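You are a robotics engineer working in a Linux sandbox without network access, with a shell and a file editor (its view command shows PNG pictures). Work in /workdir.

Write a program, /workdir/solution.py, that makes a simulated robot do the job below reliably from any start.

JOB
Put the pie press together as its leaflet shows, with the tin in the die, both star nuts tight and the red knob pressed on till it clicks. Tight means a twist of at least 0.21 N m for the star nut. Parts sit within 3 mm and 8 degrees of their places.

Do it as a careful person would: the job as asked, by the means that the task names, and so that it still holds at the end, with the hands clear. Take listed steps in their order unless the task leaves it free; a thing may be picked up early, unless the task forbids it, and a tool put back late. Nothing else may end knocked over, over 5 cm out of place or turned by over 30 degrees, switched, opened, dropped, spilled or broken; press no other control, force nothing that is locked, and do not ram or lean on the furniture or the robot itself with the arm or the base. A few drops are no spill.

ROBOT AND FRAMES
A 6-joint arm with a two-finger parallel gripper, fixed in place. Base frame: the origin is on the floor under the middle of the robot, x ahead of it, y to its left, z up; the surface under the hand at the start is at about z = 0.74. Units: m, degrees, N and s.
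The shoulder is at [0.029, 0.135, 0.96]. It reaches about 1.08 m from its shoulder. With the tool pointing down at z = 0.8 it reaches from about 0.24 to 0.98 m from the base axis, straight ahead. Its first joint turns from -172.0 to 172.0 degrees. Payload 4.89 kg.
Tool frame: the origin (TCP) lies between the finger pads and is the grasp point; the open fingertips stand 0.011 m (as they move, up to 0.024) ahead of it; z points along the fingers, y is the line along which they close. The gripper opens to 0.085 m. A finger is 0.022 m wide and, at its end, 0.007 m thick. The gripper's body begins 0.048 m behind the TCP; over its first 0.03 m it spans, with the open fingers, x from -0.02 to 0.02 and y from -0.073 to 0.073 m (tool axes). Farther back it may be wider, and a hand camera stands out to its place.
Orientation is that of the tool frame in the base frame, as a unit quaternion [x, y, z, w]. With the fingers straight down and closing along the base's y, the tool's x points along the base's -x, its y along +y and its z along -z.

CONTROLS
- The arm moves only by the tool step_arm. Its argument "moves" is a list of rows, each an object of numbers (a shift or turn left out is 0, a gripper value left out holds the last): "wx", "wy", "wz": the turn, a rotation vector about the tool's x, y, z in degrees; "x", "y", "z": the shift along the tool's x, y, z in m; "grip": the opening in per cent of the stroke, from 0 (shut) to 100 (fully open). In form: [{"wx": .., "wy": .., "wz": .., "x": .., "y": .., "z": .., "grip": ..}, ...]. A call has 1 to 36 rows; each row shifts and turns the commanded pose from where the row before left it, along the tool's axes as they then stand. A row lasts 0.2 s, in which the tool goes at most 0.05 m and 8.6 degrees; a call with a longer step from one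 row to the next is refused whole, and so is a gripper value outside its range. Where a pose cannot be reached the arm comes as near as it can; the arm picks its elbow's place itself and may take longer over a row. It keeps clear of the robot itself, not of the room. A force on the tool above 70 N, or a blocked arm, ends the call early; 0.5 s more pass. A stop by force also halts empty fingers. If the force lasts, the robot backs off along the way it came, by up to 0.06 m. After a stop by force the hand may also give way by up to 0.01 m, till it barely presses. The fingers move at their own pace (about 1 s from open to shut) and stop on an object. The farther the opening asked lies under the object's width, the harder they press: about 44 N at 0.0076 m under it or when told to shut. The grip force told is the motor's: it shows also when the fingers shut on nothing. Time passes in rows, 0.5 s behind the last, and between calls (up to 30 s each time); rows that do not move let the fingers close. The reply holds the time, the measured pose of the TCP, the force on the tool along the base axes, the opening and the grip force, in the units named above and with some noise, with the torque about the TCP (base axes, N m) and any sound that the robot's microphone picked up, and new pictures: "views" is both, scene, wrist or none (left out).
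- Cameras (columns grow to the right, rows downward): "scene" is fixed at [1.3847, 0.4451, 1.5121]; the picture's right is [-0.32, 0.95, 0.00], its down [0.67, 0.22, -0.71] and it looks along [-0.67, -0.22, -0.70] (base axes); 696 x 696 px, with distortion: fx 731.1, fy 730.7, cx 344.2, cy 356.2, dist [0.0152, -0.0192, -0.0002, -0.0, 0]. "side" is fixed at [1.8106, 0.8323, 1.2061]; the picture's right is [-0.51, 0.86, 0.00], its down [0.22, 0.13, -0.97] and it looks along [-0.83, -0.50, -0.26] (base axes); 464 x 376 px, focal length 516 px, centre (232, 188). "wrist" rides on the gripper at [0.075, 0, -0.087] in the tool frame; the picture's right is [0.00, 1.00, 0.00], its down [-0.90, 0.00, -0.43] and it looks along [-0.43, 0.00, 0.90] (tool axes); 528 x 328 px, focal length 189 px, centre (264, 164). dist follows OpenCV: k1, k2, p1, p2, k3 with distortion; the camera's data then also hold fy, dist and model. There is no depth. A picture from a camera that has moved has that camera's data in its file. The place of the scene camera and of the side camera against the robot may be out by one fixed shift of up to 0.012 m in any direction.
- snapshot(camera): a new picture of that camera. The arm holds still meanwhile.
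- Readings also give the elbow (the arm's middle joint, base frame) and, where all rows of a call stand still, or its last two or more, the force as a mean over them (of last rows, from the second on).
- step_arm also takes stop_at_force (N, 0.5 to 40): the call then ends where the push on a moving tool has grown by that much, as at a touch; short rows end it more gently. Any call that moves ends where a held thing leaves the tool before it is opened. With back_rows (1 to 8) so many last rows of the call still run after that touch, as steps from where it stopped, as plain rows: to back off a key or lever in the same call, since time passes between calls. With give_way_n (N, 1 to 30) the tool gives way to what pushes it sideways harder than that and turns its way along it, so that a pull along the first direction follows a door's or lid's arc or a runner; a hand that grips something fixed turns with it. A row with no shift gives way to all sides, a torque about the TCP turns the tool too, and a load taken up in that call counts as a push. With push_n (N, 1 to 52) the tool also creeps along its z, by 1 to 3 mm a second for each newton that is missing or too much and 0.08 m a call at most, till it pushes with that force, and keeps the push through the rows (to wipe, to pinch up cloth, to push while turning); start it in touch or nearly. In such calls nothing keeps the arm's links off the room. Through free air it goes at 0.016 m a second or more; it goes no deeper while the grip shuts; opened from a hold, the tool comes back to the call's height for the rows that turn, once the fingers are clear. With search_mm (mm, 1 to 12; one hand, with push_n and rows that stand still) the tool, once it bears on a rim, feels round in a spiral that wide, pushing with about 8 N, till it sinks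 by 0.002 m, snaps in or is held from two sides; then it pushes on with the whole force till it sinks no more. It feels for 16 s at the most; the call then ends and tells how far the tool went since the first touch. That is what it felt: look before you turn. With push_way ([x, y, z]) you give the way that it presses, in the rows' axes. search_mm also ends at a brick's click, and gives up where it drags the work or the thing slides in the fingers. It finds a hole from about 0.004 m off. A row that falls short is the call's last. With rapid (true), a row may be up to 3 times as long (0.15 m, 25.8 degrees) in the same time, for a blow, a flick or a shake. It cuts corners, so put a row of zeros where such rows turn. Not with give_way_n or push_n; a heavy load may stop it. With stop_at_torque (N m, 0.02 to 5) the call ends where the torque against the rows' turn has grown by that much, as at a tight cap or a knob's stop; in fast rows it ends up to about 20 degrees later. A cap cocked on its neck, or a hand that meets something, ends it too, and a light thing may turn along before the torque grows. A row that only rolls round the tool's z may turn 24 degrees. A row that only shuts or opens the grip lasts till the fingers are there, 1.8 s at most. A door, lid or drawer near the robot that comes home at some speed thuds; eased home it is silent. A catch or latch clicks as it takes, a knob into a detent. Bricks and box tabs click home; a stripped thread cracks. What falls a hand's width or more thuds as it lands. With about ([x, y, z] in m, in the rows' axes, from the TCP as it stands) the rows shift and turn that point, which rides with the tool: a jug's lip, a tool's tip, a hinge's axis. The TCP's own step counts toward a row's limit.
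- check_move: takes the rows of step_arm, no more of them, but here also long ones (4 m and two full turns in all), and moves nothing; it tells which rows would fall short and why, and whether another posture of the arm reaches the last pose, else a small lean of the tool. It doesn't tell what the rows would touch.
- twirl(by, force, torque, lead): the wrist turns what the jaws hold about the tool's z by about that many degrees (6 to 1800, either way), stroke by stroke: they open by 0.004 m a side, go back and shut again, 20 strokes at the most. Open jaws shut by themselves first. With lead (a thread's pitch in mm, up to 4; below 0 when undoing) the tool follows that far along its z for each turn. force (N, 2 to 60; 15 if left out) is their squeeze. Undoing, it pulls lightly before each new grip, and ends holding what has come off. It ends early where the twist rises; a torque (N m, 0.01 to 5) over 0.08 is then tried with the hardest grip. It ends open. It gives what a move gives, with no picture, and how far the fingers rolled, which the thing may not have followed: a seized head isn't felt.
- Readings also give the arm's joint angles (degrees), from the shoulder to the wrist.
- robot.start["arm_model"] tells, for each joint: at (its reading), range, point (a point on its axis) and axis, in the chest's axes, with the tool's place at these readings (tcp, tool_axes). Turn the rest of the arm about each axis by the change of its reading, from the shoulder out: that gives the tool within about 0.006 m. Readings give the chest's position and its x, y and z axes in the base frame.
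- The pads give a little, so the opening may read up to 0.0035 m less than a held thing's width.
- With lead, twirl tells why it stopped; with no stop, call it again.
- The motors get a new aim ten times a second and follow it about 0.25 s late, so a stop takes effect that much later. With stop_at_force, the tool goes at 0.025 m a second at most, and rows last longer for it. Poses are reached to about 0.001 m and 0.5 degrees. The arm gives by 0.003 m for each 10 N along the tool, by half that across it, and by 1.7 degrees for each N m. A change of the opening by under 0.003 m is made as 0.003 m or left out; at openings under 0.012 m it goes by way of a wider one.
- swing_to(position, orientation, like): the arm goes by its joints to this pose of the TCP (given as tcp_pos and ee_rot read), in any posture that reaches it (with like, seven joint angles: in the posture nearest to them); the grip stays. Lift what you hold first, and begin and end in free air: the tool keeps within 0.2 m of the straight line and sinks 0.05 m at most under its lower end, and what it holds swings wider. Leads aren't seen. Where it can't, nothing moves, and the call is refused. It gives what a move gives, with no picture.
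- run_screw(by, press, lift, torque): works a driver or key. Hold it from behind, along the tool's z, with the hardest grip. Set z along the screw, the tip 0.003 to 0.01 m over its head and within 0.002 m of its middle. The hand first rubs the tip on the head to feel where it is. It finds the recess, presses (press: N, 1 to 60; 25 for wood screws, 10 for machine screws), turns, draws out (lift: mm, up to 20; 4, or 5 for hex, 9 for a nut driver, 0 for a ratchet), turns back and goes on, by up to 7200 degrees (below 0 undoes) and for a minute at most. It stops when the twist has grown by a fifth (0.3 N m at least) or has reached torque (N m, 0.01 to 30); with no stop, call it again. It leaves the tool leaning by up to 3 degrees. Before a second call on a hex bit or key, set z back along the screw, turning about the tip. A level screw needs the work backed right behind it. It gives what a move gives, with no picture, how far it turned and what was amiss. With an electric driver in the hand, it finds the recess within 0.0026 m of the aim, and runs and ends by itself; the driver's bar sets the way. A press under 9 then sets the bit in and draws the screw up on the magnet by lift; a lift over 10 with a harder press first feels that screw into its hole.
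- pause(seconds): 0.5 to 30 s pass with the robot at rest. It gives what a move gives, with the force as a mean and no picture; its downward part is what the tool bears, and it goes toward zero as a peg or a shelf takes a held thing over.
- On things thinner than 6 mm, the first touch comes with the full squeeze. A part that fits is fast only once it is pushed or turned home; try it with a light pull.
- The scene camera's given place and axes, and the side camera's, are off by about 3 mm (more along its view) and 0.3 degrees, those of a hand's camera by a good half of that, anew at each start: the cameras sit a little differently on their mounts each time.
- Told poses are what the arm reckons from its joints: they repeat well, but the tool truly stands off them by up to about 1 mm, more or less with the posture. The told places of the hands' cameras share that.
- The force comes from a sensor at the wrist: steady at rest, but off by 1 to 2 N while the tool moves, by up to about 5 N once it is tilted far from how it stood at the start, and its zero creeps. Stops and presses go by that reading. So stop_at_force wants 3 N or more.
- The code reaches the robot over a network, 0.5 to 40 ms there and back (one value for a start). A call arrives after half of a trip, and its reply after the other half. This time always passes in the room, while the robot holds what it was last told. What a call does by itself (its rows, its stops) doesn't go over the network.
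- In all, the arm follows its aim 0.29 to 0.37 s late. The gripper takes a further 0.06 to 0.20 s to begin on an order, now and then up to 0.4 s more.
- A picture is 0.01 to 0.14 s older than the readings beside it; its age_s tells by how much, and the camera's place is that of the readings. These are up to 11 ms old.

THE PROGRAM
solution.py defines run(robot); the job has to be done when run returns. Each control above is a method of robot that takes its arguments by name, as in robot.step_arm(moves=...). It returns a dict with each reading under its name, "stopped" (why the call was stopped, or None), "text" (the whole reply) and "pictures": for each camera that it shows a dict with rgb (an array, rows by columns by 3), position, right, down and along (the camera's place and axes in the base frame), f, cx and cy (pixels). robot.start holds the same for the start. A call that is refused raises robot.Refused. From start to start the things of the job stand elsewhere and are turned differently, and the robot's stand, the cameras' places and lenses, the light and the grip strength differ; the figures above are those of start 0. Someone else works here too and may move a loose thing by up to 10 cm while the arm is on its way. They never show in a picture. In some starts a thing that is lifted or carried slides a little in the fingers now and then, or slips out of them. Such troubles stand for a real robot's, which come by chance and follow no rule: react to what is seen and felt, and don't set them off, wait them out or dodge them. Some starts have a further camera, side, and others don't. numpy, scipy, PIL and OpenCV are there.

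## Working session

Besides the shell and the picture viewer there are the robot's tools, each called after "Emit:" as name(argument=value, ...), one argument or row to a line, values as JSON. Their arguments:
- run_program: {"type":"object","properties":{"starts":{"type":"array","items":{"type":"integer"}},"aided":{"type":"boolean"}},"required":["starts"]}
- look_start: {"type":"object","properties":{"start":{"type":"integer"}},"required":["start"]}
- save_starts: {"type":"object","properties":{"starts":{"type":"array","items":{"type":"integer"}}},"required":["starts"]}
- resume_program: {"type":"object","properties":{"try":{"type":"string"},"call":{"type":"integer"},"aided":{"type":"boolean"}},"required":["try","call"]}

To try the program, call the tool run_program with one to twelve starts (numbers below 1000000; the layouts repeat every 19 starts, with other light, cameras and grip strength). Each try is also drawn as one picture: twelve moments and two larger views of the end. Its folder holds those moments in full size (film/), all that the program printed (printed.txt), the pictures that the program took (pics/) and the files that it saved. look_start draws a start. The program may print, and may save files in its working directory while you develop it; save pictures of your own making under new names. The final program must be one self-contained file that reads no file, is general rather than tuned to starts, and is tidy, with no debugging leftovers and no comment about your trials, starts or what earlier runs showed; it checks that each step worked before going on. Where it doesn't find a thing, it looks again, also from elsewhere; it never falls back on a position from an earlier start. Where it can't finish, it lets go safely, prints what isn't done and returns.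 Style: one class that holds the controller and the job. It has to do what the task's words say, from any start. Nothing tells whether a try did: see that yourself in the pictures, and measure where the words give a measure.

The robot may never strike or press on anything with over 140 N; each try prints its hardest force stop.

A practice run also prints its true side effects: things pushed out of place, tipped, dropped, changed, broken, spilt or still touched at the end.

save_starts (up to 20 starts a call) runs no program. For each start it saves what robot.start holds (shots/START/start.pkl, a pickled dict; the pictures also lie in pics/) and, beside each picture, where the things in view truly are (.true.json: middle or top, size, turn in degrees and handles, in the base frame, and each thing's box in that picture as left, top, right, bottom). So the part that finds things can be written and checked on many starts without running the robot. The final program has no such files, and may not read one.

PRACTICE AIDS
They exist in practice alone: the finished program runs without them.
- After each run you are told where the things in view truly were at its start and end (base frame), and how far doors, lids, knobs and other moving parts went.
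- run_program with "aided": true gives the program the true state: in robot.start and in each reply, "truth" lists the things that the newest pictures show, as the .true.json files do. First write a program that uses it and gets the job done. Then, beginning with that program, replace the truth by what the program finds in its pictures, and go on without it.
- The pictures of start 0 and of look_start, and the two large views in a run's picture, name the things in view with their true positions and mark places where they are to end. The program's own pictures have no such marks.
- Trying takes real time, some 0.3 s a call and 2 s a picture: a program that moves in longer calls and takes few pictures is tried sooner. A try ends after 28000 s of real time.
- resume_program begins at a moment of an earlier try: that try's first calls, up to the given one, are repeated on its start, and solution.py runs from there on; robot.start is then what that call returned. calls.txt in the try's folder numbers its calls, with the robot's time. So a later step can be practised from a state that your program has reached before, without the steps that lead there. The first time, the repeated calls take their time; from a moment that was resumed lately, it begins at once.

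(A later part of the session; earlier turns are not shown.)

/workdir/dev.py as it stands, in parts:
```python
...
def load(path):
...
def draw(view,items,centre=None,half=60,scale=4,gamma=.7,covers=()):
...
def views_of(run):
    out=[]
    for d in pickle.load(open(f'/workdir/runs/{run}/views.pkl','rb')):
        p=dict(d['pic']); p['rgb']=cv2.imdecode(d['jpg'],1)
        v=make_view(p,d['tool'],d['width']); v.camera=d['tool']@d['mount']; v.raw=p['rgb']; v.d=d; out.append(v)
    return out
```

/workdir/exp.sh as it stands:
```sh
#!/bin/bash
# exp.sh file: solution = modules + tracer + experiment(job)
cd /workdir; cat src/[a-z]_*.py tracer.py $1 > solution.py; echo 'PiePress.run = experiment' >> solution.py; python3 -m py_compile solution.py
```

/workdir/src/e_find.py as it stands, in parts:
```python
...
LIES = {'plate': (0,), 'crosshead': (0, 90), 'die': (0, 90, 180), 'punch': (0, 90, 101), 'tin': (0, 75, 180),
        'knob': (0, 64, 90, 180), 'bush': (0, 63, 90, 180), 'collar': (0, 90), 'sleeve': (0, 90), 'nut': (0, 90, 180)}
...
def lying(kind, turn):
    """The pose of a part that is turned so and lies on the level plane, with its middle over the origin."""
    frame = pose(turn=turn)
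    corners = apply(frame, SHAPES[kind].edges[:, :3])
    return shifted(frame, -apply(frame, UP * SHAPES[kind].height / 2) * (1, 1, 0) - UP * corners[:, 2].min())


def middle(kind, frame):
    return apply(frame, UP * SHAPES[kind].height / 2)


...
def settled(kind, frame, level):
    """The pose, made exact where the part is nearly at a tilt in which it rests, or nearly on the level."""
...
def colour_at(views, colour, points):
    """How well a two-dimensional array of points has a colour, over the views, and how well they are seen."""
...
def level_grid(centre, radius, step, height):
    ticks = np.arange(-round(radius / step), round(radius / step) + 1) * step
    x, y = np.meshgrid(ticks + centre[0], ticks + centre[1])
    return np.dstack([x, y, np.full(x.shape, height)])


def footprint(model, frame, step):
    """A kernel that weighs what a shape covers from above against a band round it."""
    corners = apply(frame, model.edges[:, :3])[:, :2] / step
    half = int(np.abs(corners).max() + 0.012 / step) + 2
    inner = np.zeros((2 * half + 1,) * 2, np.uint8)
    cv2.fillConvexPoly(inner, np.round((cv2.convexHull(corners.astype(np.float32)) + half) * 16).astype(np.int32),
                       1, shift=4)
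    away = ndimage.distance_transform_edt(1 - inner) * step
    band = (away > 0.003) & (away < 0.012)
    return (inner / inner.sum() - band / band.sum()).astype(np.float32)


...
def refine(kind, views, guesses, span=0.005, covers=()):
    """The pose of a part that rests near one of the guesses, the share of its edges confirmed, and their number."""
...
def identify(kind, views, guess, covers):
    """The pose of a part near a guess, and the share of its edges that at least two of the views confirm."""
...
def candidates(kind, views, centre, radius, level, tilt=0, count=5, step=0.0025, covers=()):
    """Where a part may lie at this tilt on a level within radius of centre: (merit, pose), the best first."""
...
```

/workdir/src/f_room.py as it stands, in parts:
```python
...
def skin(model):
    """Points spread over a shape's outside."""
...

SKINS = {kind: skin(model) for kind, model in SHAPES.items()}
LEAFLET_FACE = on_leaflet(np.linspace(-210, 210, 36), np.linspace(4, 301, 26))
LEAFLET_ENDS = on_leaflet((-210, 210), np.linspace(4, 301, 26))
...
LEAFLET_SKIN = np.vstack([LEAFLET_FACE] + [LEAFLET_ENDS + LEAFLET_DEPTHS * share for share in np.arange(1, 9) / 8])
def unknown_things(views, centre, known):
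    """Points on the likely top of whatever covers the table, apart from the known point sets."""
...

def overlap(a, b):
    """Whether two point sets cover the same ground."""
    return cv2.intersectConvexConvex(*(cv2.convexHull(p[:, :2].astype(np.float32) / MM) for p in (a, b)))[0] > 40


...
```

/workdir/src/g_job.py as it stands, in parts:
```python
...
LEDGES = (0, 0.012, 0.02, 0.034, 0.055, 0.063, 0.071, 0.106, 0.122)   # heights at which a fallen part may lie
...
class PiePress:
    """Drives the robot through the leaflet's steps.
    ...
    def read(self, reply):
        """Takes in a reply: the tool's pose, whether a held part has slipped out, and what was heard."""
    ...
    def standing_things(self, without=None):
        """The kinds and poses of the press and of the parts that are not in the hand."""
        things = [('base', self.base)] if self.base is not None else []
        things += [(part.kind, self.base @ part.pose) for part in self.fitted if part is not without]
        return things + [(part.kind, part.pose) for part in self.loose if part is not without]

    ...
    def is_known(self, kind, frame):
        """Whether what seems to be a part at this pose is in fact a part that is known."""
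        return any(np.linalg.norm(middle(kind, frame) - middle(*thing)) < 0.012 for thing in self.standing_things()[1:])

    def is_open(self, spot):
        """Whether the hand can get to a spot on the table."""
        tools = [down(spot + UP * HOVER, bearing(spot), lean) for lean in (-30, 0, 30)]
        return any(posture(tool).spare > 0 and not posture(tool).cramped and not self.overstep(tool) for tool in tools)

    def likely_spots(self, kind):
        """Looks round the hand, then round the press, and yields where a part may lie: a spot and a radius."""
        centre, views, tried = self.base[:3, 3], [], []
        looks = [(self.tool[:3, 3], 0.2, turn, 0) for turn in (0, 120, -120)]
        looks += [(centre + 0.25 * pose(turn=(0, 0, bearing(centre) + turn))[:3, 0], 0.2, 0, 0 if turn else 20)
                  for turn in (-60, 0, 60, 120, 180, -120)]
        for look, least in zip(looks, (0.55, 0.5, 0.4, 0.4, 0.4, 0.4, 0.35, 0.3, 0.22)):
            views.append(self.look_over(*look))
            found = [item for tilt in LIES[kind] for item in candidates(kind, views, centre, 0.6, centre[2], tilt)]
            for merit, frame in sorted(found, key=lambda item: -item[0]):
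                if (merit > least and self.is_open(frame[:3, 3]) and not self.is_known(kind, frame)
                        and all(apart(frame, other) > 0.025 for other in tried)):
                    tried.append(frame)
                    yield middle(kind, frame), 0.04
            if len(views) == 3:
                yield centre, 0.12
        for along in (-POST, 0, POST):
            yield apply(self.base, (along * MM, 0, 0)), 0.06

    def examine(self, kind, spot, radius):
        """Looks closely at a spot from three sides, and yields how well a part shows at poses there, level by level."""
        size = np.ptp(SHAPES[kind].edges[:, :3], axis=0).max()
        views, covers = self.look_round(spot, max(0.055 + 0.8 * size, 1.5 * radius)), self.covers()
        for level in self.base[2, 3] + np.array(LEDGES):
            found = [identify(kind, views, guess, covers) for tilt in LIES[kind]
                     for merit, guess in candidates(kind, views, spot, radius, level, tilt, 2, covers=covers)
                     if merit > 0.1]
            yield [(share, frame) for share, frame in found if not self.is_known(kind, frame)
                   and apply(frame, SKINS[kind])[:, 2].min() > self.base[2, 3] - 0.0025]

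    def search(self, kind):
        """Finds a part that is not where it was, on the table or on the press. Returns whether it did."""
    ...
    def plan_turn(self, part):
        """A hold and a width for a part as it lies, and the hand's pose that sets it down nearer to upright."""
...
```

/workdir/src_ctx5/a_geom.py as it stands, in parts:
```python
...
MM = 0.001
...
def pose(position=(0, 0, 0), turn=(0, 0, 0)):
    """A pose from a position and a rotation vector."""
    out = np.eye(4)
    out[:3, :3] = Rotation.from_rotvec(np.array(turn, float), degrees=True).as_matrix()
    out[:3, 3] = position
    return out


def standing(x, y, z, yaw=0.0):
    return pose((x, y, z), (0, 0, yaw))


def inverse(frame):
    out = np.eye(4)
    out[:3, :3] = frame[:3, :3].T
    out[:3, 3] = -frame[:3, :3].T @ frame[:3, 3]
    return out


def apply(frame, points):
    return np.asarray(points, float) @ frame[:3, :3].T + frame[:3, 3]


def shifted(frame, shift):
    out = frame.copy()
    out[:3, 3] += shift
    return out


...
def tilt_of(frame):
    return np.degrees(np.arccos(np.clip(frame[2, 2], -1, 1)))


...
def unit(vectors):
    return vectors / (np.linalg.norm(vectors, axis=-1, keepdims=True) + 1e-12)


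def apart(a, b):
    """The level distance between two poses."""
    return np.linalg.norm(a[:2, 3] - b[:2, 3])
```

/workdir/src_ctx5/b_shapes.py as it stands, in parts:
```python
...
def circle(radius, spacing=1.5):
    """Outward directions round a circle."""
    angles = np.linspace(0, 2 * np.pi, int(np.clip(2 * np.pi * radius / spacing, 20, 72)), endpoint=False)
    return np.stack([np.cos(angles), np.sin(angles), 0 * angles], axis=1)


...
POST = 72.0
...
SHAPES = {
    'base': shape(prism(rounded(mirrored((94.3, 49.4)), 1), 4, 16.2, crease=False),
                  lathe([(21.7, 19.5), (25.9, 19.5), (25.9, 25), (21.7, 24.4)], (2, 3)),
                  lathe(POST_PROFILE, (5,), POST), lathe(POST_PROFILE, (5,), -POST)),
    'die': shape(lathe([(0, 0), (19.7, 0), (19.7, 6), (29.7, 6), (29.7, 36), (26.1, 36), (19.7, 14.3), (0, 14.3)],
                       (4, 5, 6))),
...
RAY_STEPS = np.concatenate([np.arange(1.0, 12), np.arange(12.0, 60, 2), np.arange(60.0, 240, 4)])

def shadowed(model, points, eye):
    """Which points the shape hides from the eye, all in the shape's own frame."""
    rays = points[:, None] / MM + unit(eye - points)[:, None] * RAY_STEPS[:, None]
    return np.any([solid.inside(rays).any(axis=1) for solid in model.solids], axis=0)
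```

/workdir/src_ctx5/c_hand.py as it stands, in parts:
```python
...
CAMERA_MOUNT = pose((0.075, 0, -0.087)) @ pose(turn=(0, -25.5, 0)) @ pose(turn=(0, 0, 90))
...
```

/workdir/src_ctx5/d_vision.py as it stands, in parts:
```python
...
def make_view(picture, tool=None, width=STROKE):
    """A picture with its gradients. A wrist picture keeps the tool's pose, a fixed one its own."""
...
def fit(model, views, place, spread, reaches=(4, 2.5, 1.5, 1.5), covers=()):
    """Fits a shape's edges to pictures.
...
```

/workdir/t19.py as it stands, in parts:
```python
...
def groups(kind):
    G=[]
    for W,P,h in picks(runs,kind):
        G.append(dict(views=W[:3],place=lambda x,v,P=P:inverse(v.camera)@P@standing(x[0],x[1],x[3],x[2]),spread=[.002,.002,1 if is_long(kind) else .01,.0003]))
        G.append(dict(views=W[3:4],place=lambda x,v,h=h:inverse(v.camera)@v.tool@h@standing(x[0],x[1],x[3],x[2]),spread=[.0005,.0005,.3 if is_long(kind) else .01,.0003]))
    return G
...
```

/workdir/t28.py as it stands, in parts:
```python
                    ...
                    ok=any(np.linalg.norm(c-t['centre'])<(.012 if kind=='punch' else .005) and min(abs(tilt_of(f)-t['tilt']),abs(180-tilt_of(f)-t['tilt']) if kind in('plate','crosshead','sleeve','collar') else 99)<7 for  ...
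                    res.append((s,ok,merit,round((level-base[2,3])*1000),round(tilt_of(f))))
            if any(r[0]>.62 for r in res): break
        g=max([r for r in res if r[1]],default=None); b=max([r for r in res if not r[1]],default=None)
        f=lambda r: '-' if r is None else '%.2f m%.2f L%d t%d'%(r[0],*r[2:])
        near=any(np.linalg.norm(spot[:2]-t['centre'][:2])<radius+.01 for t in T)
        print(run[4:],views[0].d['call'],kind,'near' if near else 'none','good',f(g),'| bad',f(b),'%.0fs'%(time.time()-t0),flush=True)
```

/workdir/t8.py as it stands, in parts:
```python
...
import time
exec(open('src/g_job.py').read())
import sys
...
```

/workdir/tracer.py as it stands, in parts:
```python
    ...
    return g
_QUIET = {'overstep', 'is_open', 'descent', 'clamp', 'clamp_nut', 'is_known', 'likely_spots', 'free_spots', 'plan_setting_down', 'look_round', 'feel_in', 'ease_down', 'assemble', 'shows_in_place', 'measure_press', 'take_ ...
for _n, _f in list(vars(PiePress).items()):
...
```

```bash
cd /workdir && cat > t30.py <<'EOF'
from dev import *
import json
def pics(run, mount):
    out={}
    for f in sorted(glob.glob(f'runs/{run}/pics/*wrist.json')):
        d=json.load(open(f)); d['rgb']=cv2.imread(f[:-4]+'png')[:,:,::-1]
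        v=make_view(d); v.tool=v.camera@inverse(CAMERA_MOUNT); v.raw=d['rgb']; out[int(f.split('/')[-1][:3])]=v
    return out
def case65():
    W=views_of('024_start65'); P=pics('023_start65',None)
    ref=[w for w in W if len(w.d['things'])==12][0]
    k=sorted(P); off=np.mean([P[a].tool[:3,3]-w.tool[:3,3] for a,w in zip(k[1:10],W[:9])],0)
    for v in P.values(): v.tool=shifted(v.tool,-off); v.camera=v.tool@W[-1].d['mount']
    things=[w for w in W if w.d['held'] and w.d['held'][0]=='punch'][0].d['things']
    return P,things
if __name__=='__main__':
    P,things=case65()
    ims=[draw(P[i],[(SHAPES[k],f) for k,f in things],centre=np.array([.63,.05,.76]),half=75,scale=3) for i in (111,113,116)]
    cv2.imwrite('v/a.png',np.hstack(ims))
    V=[P[i] for i in (111,113,116)]
    for tilt in LIES['punch']: print(tilt,[(round(m,2),np.round(middle('punch',f),3).tolist()) for m,f in candidates('punch',V,things[0][1][:3,3],.6,.74,tilt)])
EOF
python3 t30.py
```

```text
0 [(np.float64(0.22), [0.658, 0.034, 0.802]), (np.float64(0.18), [0.853, -0.398, 0.802]), (np.float64(0.15), [1.035, 0.292, 0.802]), (np.float64(0.1), [0.188, 0.151, 0.802]), (np.float64(0.1), [0.261, 0.074, 0.802])]
90 [(np.float64(0.12), [0.764, 0.405, 0.762]), (np.float64(0.1), [1.067, 0.543, 0.762]), (np.float64(0.1), [1.027, 0.29, 0.762]), (np.float64(0.08), [0.116, 0.14, 0.762]), (np.float64(0.06), [1.033, 0.251, 0.762])]
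101 [(np.float64(0.23), [1.005, 0.382, 0.756]), (np.float64(0.11), [0.766, 0.401, 0.756]), (np.float64(0.1), [1.023, 0.284, 0.756]), (np.float64(0.09), [0.113, 0.139, 0.756]), (np.float64(0.06), [1.063, 0.531, 0.756])]
```

View /workdir/v/a.png

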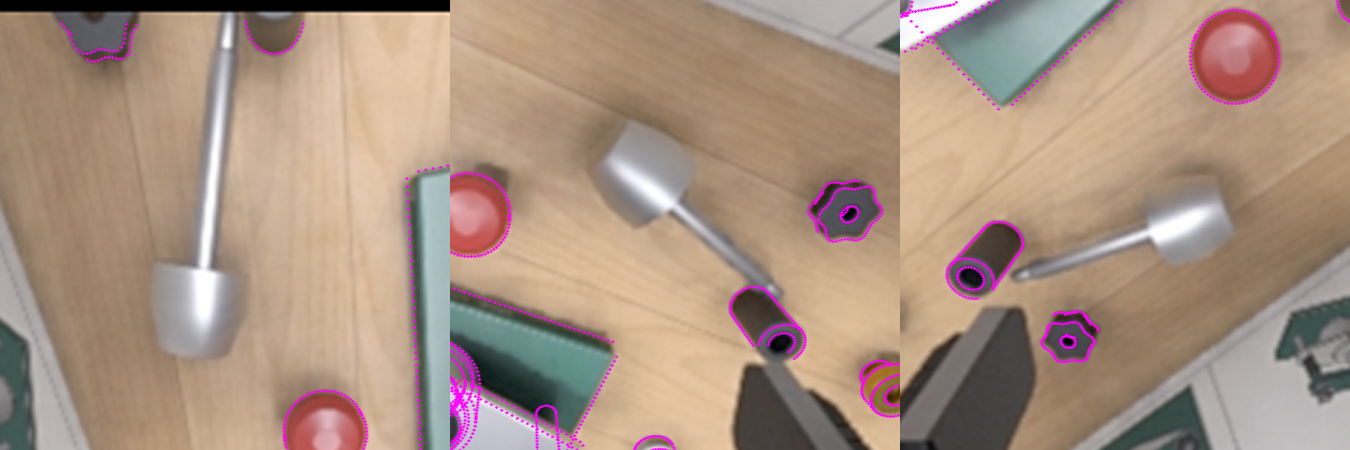

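```bash
cd /workdir && cat > t31.py <<'EOF'
from t30 import *
P,things=case65(); V=[P[i] for i in (111,113,116)]
step=.0025; c=np.array([.62,.046,.74])
lie=lying('punch',(0,90,0)); print(lie[:3,3])
grid=level_grid(c,.12,step,.74+.03)
im=colour_at(V,'grey',grid)[0]
sc=np.array([cv2.filter2D(im,-1,footprint(SHAPES['punch'],pose(turn=(0,0,y))@lie,step)) for y in range(0,360,15)])
b=sc.max(0); i=np.unravel_index(b.argmax(),b.shape); print(b.max(),grid[i],sc[:,i[0],i[1]].argmax()*15,b[48,48])
ims=[im]+[colour_at([v],'grey',grid)[0] for v in V]
cv2.imwrite('v/a.png',cv2.resize(np.hstack(ims)*255,None,fx=2.5,fy=2.5))
for y in (150,155,160,165): print(y,refine('punch',V,[standing(.62,.046,.74,y)@lie],.006)[1:])
EOF
python3 t31.py
```

```text
[-0.062   0.      0.0216]
0.49921843 [0.63   0.0435 0.77  ] 165 0.47250804
150 (np.float64(0.2828313490088614), 595)
155 (np.float64(0.47124532357290694), 594)
160 (np.float64(0.4848225896464567), 594)
165 (np.float64(0.4795749813558342), 595)[ WARN:0@2.201] global loadsave.cpp:1063 imwrite_ Unsupported depth image for selected encoder is fallbacked to CV_8U.
```

View /workdir/v/a.png

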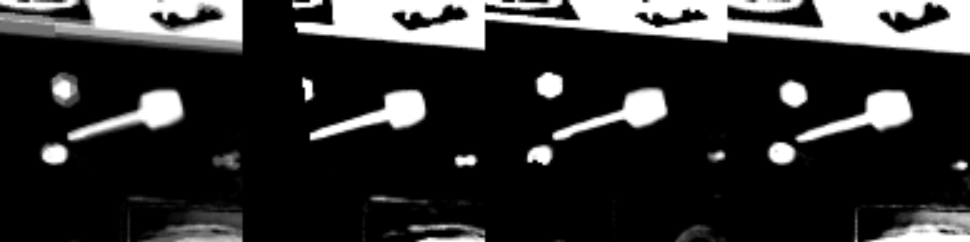

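```bash
cd /workdir
cat > t31.py <<'EOF'
from t30 import *
P,things=case65(); B=things[0][1]; cov=[(SHAPES[k],f) for k,f in things[1:] if apart(f,B)<.02]
for idx in ((58,66),(79,),(97,),(119,121,124),(169,171,173),(192,194,196)):
    x,s,n=fit(SHAPES['base'],[P[i] for i in idx],lambda x,v: inverse(v.camera)@B@standing(x[0],x[1],0,x[2]),(.003,.003,2),(6,4,2.5,1.5,1.5),covers=cov[:1 if idx[0]<90 else 3])
    print(idx,np.round(x*(1000,1000,1),1),round(s,2))
covers=[(SHAPES[k],f) for k,f in things if apart(f,B)<.2]
for idx,spot in (((141,143,145),(.641,.181)),((148,150,152),(.713,.184)),((155,157,159),(.785,.187))):
    V=[P[i] for i in idx]
    for level in B[2,3]+np.array(LEDGES):
        for tilt in LIES['punch']:
            for m,g in candidates('punch',V,np.array([*spot,.74]),.06,level,tilt,2,covers=covers):
                if m>.1:
                    s,f=identify('punch',V,g,covers)
                    if s>.33: print(idx,round(level,3),round(s,2),np.round(f[:3,3]*1000),round(tilt_of(f)))
EOF
python3 t31.py
```

```text
(58, 66) [-0.  -0.2 -0. ] 0.65
(79,) [ 0.  -0.2 -0. ] 0.44
(97,) [ 0.2 -0.3 -0. ] 0.85
(119, 121, 124) [ 0.3 -0.2  0. ] 0.77
(169, 171, 173) [ 0.4 -0.2 -0. ] 0.77
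(192, 194, 196) [-4.6 -0.7  0.1] 0.77
(141, 143, 145) 0.74 0.41 [641. 181. 740.] 0
(141, 143, 145) 0.752 0.43 [641. 181. 752.] 0
(141, 143, 145) 0.752 0.35 [621. 184. 779.] 102
(155, 157, 159) 0.74 0.42 [806. 183. 761.] 90
(155, 157, 159) 0.74 0.41 [790. 185. 768.] 101
(155, 157, 159) 0.74 0.36 [802. 180. 768.] 101
(155, 157, 159) 0.752 0.38 [785. 187. 752.] 0
(155, 157, 159) 0.752 0.35 [808. 186. 773.] 90
(155, 157, 159) 0.752 0.56 [794. 186. 773.] 90
(155, 157, 159) 0.752 0.37 [806. 186. 775.] 96
(155, 157, 159) 0.752 0.39 [808. 189. 777.] 93
(155, 157, 159) 0.76 0.41 [793. 190. 788.] 101
(155, 157, 159) 0.774 0.35 [687. 181. 797.] 91
```

```bash
cd /workdir && python3 - <<'EOF'
def edit(p,pairs):
    s=open(p).read()
    for a,b in pairs:
        assert s.count(a)==1,(s.count(a),a)
        s=s.replace(a,b)
    open(p,'w').write(s)
edit('src/e_find.py',[
("""    corners = apply(frame, model.edges[:, :3])[:, :2] / step
    half = int(np.abs(corners).max() + 0.012 / step) + 2
    inner = np.zeros((2 * half + 1,) * 2, np.uint8)
    cv2.fillConvexPoly(inner, np.round((cv2.convexHull(corners.astype(np.float32)) + half) * 16).astype(np.int32),
                       1, shift=4)
""","""    pieces = [np.vstack(solid.edges)[:, :3] for solid in model.solids if not solid.walls]
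    pieces += [np.vstack([circle(20) * radius + (x, 0, height) for radius, height in ends]) * MM
               for solid in model.solids for x, *ends in solid.walls]
    half = int((np.abs(apply(frame, model.edges[:, :3])[:, :2]).max() + 0.012) / step) + 2
    inner = np.zeros((2 * half + 1,) * 2, np.uint8)
    for piece in pieces:
        corners = np.round((apply(frame, piece)[:, :2] / step + half) * 16).astype(np.int32)
        cv2.fillConvexPoly(inner, cv2.convexHull(corners), 1, shift=4)
"""),
])
edit('src/f_room.py',[
("""SKINS = {kind: skin(model) for kind, model in SHAPES.items()}
""","""def contains(model, points):
    return np.any([solid.inside(points / MM) for solid in model.solids], axis=0)


def core(model):
    \"\"\"Points spread through a shape's material.\"\"\"
    ticks = [np.arange(values.min(), values.max(), 0.002) for values in model.edges[:, :3].T]
    points = np.stack(np.meshgrid(*ticks), axis=-1).reshape(-1, 3)
    return points[contains(model, points)]


SKINS = {kind: skin(model) for kind, model in SHAPES.items()}
CORES = {kind: core(model) for kind, model in SHAPES.items()}
"""),
("""def overlap(a, b):""","""def buried(kind, frame, things):
    \"\"\"The share of a part's material that would lie inside other things, given as (kind, pose).\"\"\"
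    inside = [contains(SHAPES[other], apply(inverse(where) @ frame, CORES[kind])) for other, where in things]
    return np.any(inside, axis=0).sum() / max(len(CORES[kind]), 1)


def overlap(a, b):"""),
])
edit('src/b_shapes.py',[
("""def shadowed(model, points, eye):""","""def contains(model, points):
    return np.any([solid.inside(points / MM) for solid in model.solids], axis=0)


def shadowed(model, points, eye):"""),
("""    rays = points[:, None] / MM + unit(eye - points)[:, None] * RAY_STEPS[:, None]
    return np.any([solid.inside(rays).any(axis=1) for solid in model.solids], axis=0)
""","""    return contains(model, points[:, None] + unit(eye - points)[:, None] * RAY_STEPS[:, None] * MM).any(axis=1)
"""),
])
edit('src/f_room.py',[("""def contains(model, points):
    return np.any([solid.inside(points / MM) for solid in model.solids], axis=0)


""","")])
s=open('t28.py').read()
s=s.replace("round(tilt_of(f))))","round(tilt_of(f)),buried(kind,f,things)))").replace("'%.2f m%.2f L%d t%d'%","'%.2f m%.2f L%d t%d B%.2f'%")
s=s.replace("""r'examine (\\w+) (\\[.*\\]) (\\S+) (\\S+)'""","X").replace("(\\[.*\\]) (\\S+) (\\S+)'","(\\[.*\\]) (\\S+)'")
s=s.replace("'| bad',f(b),","'| bad',f(b),'| unburied',f(max([r for r in res if not r[1] and r[-1]<.06],default=None)),")
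open('t28.py','w').write(s)
EOF
python3 - <<'EOF'
import os; os.chdir('/workdir')
from t30 import *
print({k:len(v) for k,v in CORES.items()})
P,things=case65(); V=[P[i] for i in (111,113,116)]
for tilt in LIES['punch']: print(tilt,[(float(round(m,2)),np.round(middle('punch',f),3).tolist()) for m,f in candidates('punch',V,things[0][1][:3,3],.6,.74,tilt)][:3])
EOF
ls -d runs/019* runs/022* runs/018* runs/016* | sed 's/runs.//' > /tmp/runs.txt; (head -n 14 /tmp/runs.txt | xargs python3 t28.py > /tmp/a.txt 2>&1 &) ; tail -n +15 /tmp/runs.txt | timeout 560 xargs python3 t28.py > /tmp/b.txt 2>&1; wc -l /tmp/a.txt /tmp/b.txt
```

```text
{'base': 26627, 'die': 5749, 'tin': 0, 'plate': 4350, 'punch': 6255, 'sleeve': 1264, 'crosshead': 8008, 'bush': 604, 'nut': 741, 'collar': 440, 'knob': 2933}
0 [(0.22, [0.389, 0.243, 0.802]), (0.22, [0.658, 0.034, 0.802]), (0.15, [1.035, 0.292, 0.802])]
90 [(0.48, [0.62, 0.045, 0.762]), (0.13, [0.736, 0.397, 0.762]), (0.06, [1.004, 0.279, 0.762])]
101 [(0.38, [0.624, 0.044, 0.756]), (0.14, [0.742, 0.397, 0.756]), (0.13, [0.996, 0.388, 0.756])]
  32 /tmp/a.txt
  31 /tmp/b.txt
  63 total
```

```bash
cd /workdir; pgrep -f t28.py; cat /tmp/a.txt /tmp/b.txt | sed 's/_start//; s/ [0-9]*s$//' | awk '{$2=""; print}' | sed 's/ m0\.[0-9]*//g; s/good //; s/bad //; s/unburied //' | grep -vE 'B0.00 \| (-|0\.[123]|0\.4[01])|none - \| (-|0\.[123]|0\.4[01])' | cut -c1-120; echo; cat /tmp/a.txt /tmp/b.txt | grep -oE 'good [0-9.]+ .* B[0-9.]+ \| bad' | awk '{print $6}' | sort | uniq -c
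```

```text
8911
8914
start0  nut none - | 0.00 L12 t0 B0.00 | 0.00 L12 t0 B0.00
start0  die near 0.79 L0 t0 B0.00 | 0.51 L0 t180 B0.00 | 0.51 L0 t180 B0.00
start13  knob near 0.84 L0 t0 B0.00 | 0.45 L0 t90 B0.00 | 0.45 L0 t90 B0.00
start13  punch near 0.71 L12 t0 B0.00 | 0.53 L0 t1 B0.20 | 0.26 L12 t101 B0.01
start13  bush none - | 0.00 L0 t90 B0.00 | 0.00 L0 t90 B0.00
start13  die near 0.77 L0 t5 B0.00 | 0.48 L0 t171 B0.00 | 0.48 L0 t171 B0.00
start45  sleeve none - | 0.74 L0 t2 B0.00 | 0.74 L0 t2 B0.00
start47  bush none - | 0.77 L0 t180 B0.00 | 0.77 L0 t180 B0.00
start47  bush none - | 0.77 L0 t180 B0.00 | 0.77 L0 t180 B0.00
start49  crosshead near 0.86 L0 t0 B0.00 | 0.46 L0 t90 B0.00 | 0.46 L0 t90 B0.00
start50  sleeve near - | 0.47 L20 t90 B0.28 | 0.17 L34 t1 B0.00
start54  nut near 0.85 L0 t0 B0.00 | 0.55 L0 t178 B0.00 | 0.55 L0 t178 B0.00
start54  nut near - | 0.51 L71 t86 B0.00 | 0.51 L71 t86 B0.00
start54  nut near 0.62 L0 t36 B0.00 | 0.42 L12 t156 B0.00 | 0.42 L12 t156 B0.00
start54  nut near 0.80 L0 t0 B0.00 | 0.55 L0 t179 B0.00 | 0.55 L0 t179 B0.00
start57  tin near 0.77 L0 t0 B0.00 | 0.47 L0 t166 B0.00 | 0.47 L0 t166 B0.00

     41 B0.00
```

```bash
cd /workdir && pkill -f t28.py; python3 - <<'EOF'
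def edit(p,pairs):
    s=open(p).read()
    for a,b in pairs:
        assert s.count(a)==1,(s.count(a),a)
        s=s.replace(a,b)
    open(p,'w').write(s)
edit('src/g_job.py',[
("""        centre, views, tried = self.base[:3, 3], [], []
        looks = [(self.tool[:3, 3], 0.2, turn, 0) for turn in (0, 120, -120)]
""","""        centre, here, views, tried = self.base[:3, 3], self.tool[:3, 3], [], []
        looks = [(here, 0.2, turn, 0) for turn in (0, 120, -120)]
"""),
("""            found = [item for tilt in LIES[kind] for item in candidates(kind, views, centre, 0.6, centre[2], tilt)]
""","""            found = [item for tilt in LIES[kind] for area in ((centre, 0.6), (centre, 0.3), (here, 0.18))
                     for item in candidates(kind, views, *area, centre[2], tilt)]
"""),
("""            yield [(share, frame) for share, frame in found if not self.is_known(kind, frame)
                   and apply(frame, SKINS[kind])[:, 2].min() > self.base[2, 3] - 0.0025]
""","""            yield [(share, frame) for share, frame in found if self.could_lie(kind, frame)]
"""),
("""    def is_open(self, spot):""","""    def could_lie(self, kind, frame):
        \"\"\"Whether there is room for a part at this pose, above the table and outside the things that are known.\"\"\"
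        return (apply(frame, SKINS[kind])[:, 2].min() > self.base[2, 3] - 0.0025
                and buried(kind, frame, self.standing_things()) < 0.05 and not self.is_known(kind, frame))

    def is_open(self, spot):"""),
])
edit('tracer.py',[("'is_open',","'is_open', 'could_lie',")])
EOF
python3 - <<'EOF'
import os,time; os.chdir('/workdir')
from dev import *
W=views_of('018_start7'); V=W[18:21]; here=W[17].tool[:3,3]
for tilt in (90,):
  t=time.time(); print([(float(round(m,2)),np.round(middle('die',f),3).tolist()) for m,f in candidates('die',V,here,.18,.74,tilt)],time.time()-t)
for y in range(0,360,30):
    g=standing(.67,-.826,.74,y)@lying('die',(0,90,0)); f,s,n=refine('die',V,[g],.006)
    if s>.3: print(y,round(s,2),np.round(middle('die',f),3))
EOF
```

```text
[(0.52, [0.672, -0.828, 0.77]), (0.31, [0.646, -0.661, 0.77]), (0.15, [0.517, -0.854, 0.77]), (0.13, [0.738, -0.881, 0.77]), (0.09, [0.615, -0.848, 0.77])] 1.6057610511779785
120 0.35 [ 0.673 -0.833  0.77 ]
270 0.42 [ 0.671 -0.828  0.77 ]
300 0.52 [ 0.671 -0.828  0.77 ]
```

```bash
cd /workdir && cat > t32.py <<'EOF'
from t30 import *
import re,time
def job_of(run,things,V):
    j=PiePress.__new__(PiePress); j.base=things[0][1]; j.held=None; j.bumps=[]
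    m=re.search(r'find_leaflet +-> <(\S+) (\S+) (\S+) y(\S+)',open(f'runs/{run}/log.txt').read()); x,y,z,yaw=map(float,m.groups())
    j.leaflet=standing(x/1000,y/1000,z/1000,yaw)
    j.fitted=[Record(kind=k,pose=inverse(j.base)@f) for k,f in things[1:] if apart(f,j.base)<.08]
    j.loose=[Record(kind=k,pose=f,doubted=False) for k,f in things[1:] if apart(f,j.base)>=.08]
    first=[v for v in V if len(v.d['things'])>=12][0].d['things']
    j.unknown=unknown_things(V[:9],j.base[:3,3],[apply(f,SKINS[k]) for k,f in first]+[apply(j.leaflet,LEAFLET_SKIN)])
    j.bench=[f[:2,3] for k,f in first[1:]]+list(apply(j.base,SKINS['base'])[::50,:2])
    return j
def attempt(j,kind,frame):
    part=Record(kind=kind,pose=settled(kind,frame,j.base[2,3]),doubted=False); j.loose.append(part); t=time.time()
    try:
        hold,width,goal=j.plan_turn(part); T=part.pose@inverse(hold)
        print(kind,'take',np.round(T[:3,3],3),'lean',round(180-tilt_of(T)),'w',width,'-> goal',np.round(goal[:3,3],3),'tilt after',round(tilt_of(goal@hold)),round(time.time()-t))
    except RuntimeError as e: print(e,round(time.time()-t))
    j.loose.pop()
if __name__=='__main__':
    P,things=case65(); V=[P[i] for i in (111,113,116)]
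    attempt(job_of('024_start65',things,views_of('024_start65')),'punch',candidates('punch',V,np.array([.62,.046,.74]),.05,.74,90)[0][1])
    W=views_of('018_start7')
    attempt(job_of('018_start7',W[18].d['things'],W),'die',candidates('die',W[18:21],np.array([.67,-.826,.74]),.05,.74,90)[0][1])
EOF
python3 t32.py
```

```text
punch take [0.645 0.038 0.775] lean 30 w 0.0432 -> goal [0.782 0.329 0.78 ] tilt after 10 0
die take [ 0.67  -0.823  0.782] lean 35 w 0.0596 -> goal [ 0.433 -0.76   0.782] tilt after 90 1
```

```bash
cd /workdir; cat x4.py
```

```text
def drop_on_way(j, goal, rng):
    path = []; j.glide = lambda poses, opening=None: path.extend(poses) or True; _TRAVEL(j, goal); del j.glide
    top = [n for n, p in enumerate(path) if p[2, 3] > path[0][2, 3] + .03 or p[2, 3] > max(q[2, 3] for q in path) - .03]
    n = int(rng.choice(top)); w = j.held.width
    j.glide(path[:n - 1] if n > 1 else path[:1])
    if j.held:
        _w('INJECT DROP ' + j.held.kind)
        j.follow(path[max(n - 1, 1):n + 2] or [path[-1]], w + .012); j.aim = j.tool; j.held = None
        j.grip(w - SQUEEZE)
    return False
_TRAVEL = PiePress.travel
def truth_of(j, kind):
    return [(t['centre'], t['tilt']) for t in j.robot.step_arm(moves=[{}], views='both')['truth'] if _NAMES.get(t['name']) == kind]
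def experiment(j):
    import os, re
    start = int(re.search(r'start(\d+)', os.getcwd()).group(1)); rng = np.random.default_rng(start)
    j.survey()
    kinds = list(rng.permutation(['bush', 'knob', 'nut', 'sleeve', 'collar', 'punch', 'crosshead', 'die', 'bush', 'knob', 'nut', 'tin', 'plate']))[:6]
    for kind in map(str, kinds):
        try:
            place = standing(dict(STEPS)[kind] * MM, 0, PARTS[kind].rest)
            part = next((p for p in j.loose if p.kind == kind), None)
            if part is None or not j.pick(part, j.plan_grasp(part, place), PARTS[kind].width):
                _w('NOPICK'); j.search(kind); continue
            frame = j.plan_release(part, part.hold, place)[1]
            drop_on_way(j, shifted(j.base @ frame @ inverse(part.hold), UP * (.175 - PARTS[kind].rest)), rng)
            for n in range(6):
                part = j.search(kind)
                _w('TRUTH %s %s found %s' % (kind, truth_of(j, kind), part and (_s(middle(kind, part.pose)), round(tilt_of(part.pose)))))
                if part is None or j.plan_grasp(part, place) is not None: break
                j.turn_part(part)
            _w('RESULT %s %s after %d' % (kind, 'lost' if part is None else 'ok' if n < 5 else 'loop', n))
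        except RuntimeError as e:
            _w('RESULT %s ERR %s' % (kind, e))
        except Exception:
            _w('RESULT %s CRASH %s' % (kind, traceback.format_exc())); break
```

```bash
cd /workdir && python3 - <<'EOF'
s=open('x4.py').read()
s=s.replace("part = j.search(kind)","part = j.loose[-1] if j.search(kind) else None")
s=s.replace("['bush', 'knob', 'nut', 'sleeve', 'collar', 'punch', 'crosshead', 'die', 'bush', 'knob', 'nut', 'tin', 'plate']))[:6]","['bush', 'knob', 'punch', 'collar', 'punch', 'crosshead', 'die', 'knob', 'tin', 'plate']))[:8]")
open('x4.py','w').write(s)
EOF
./exp.sh x4.py
```

```text
(no output)
```

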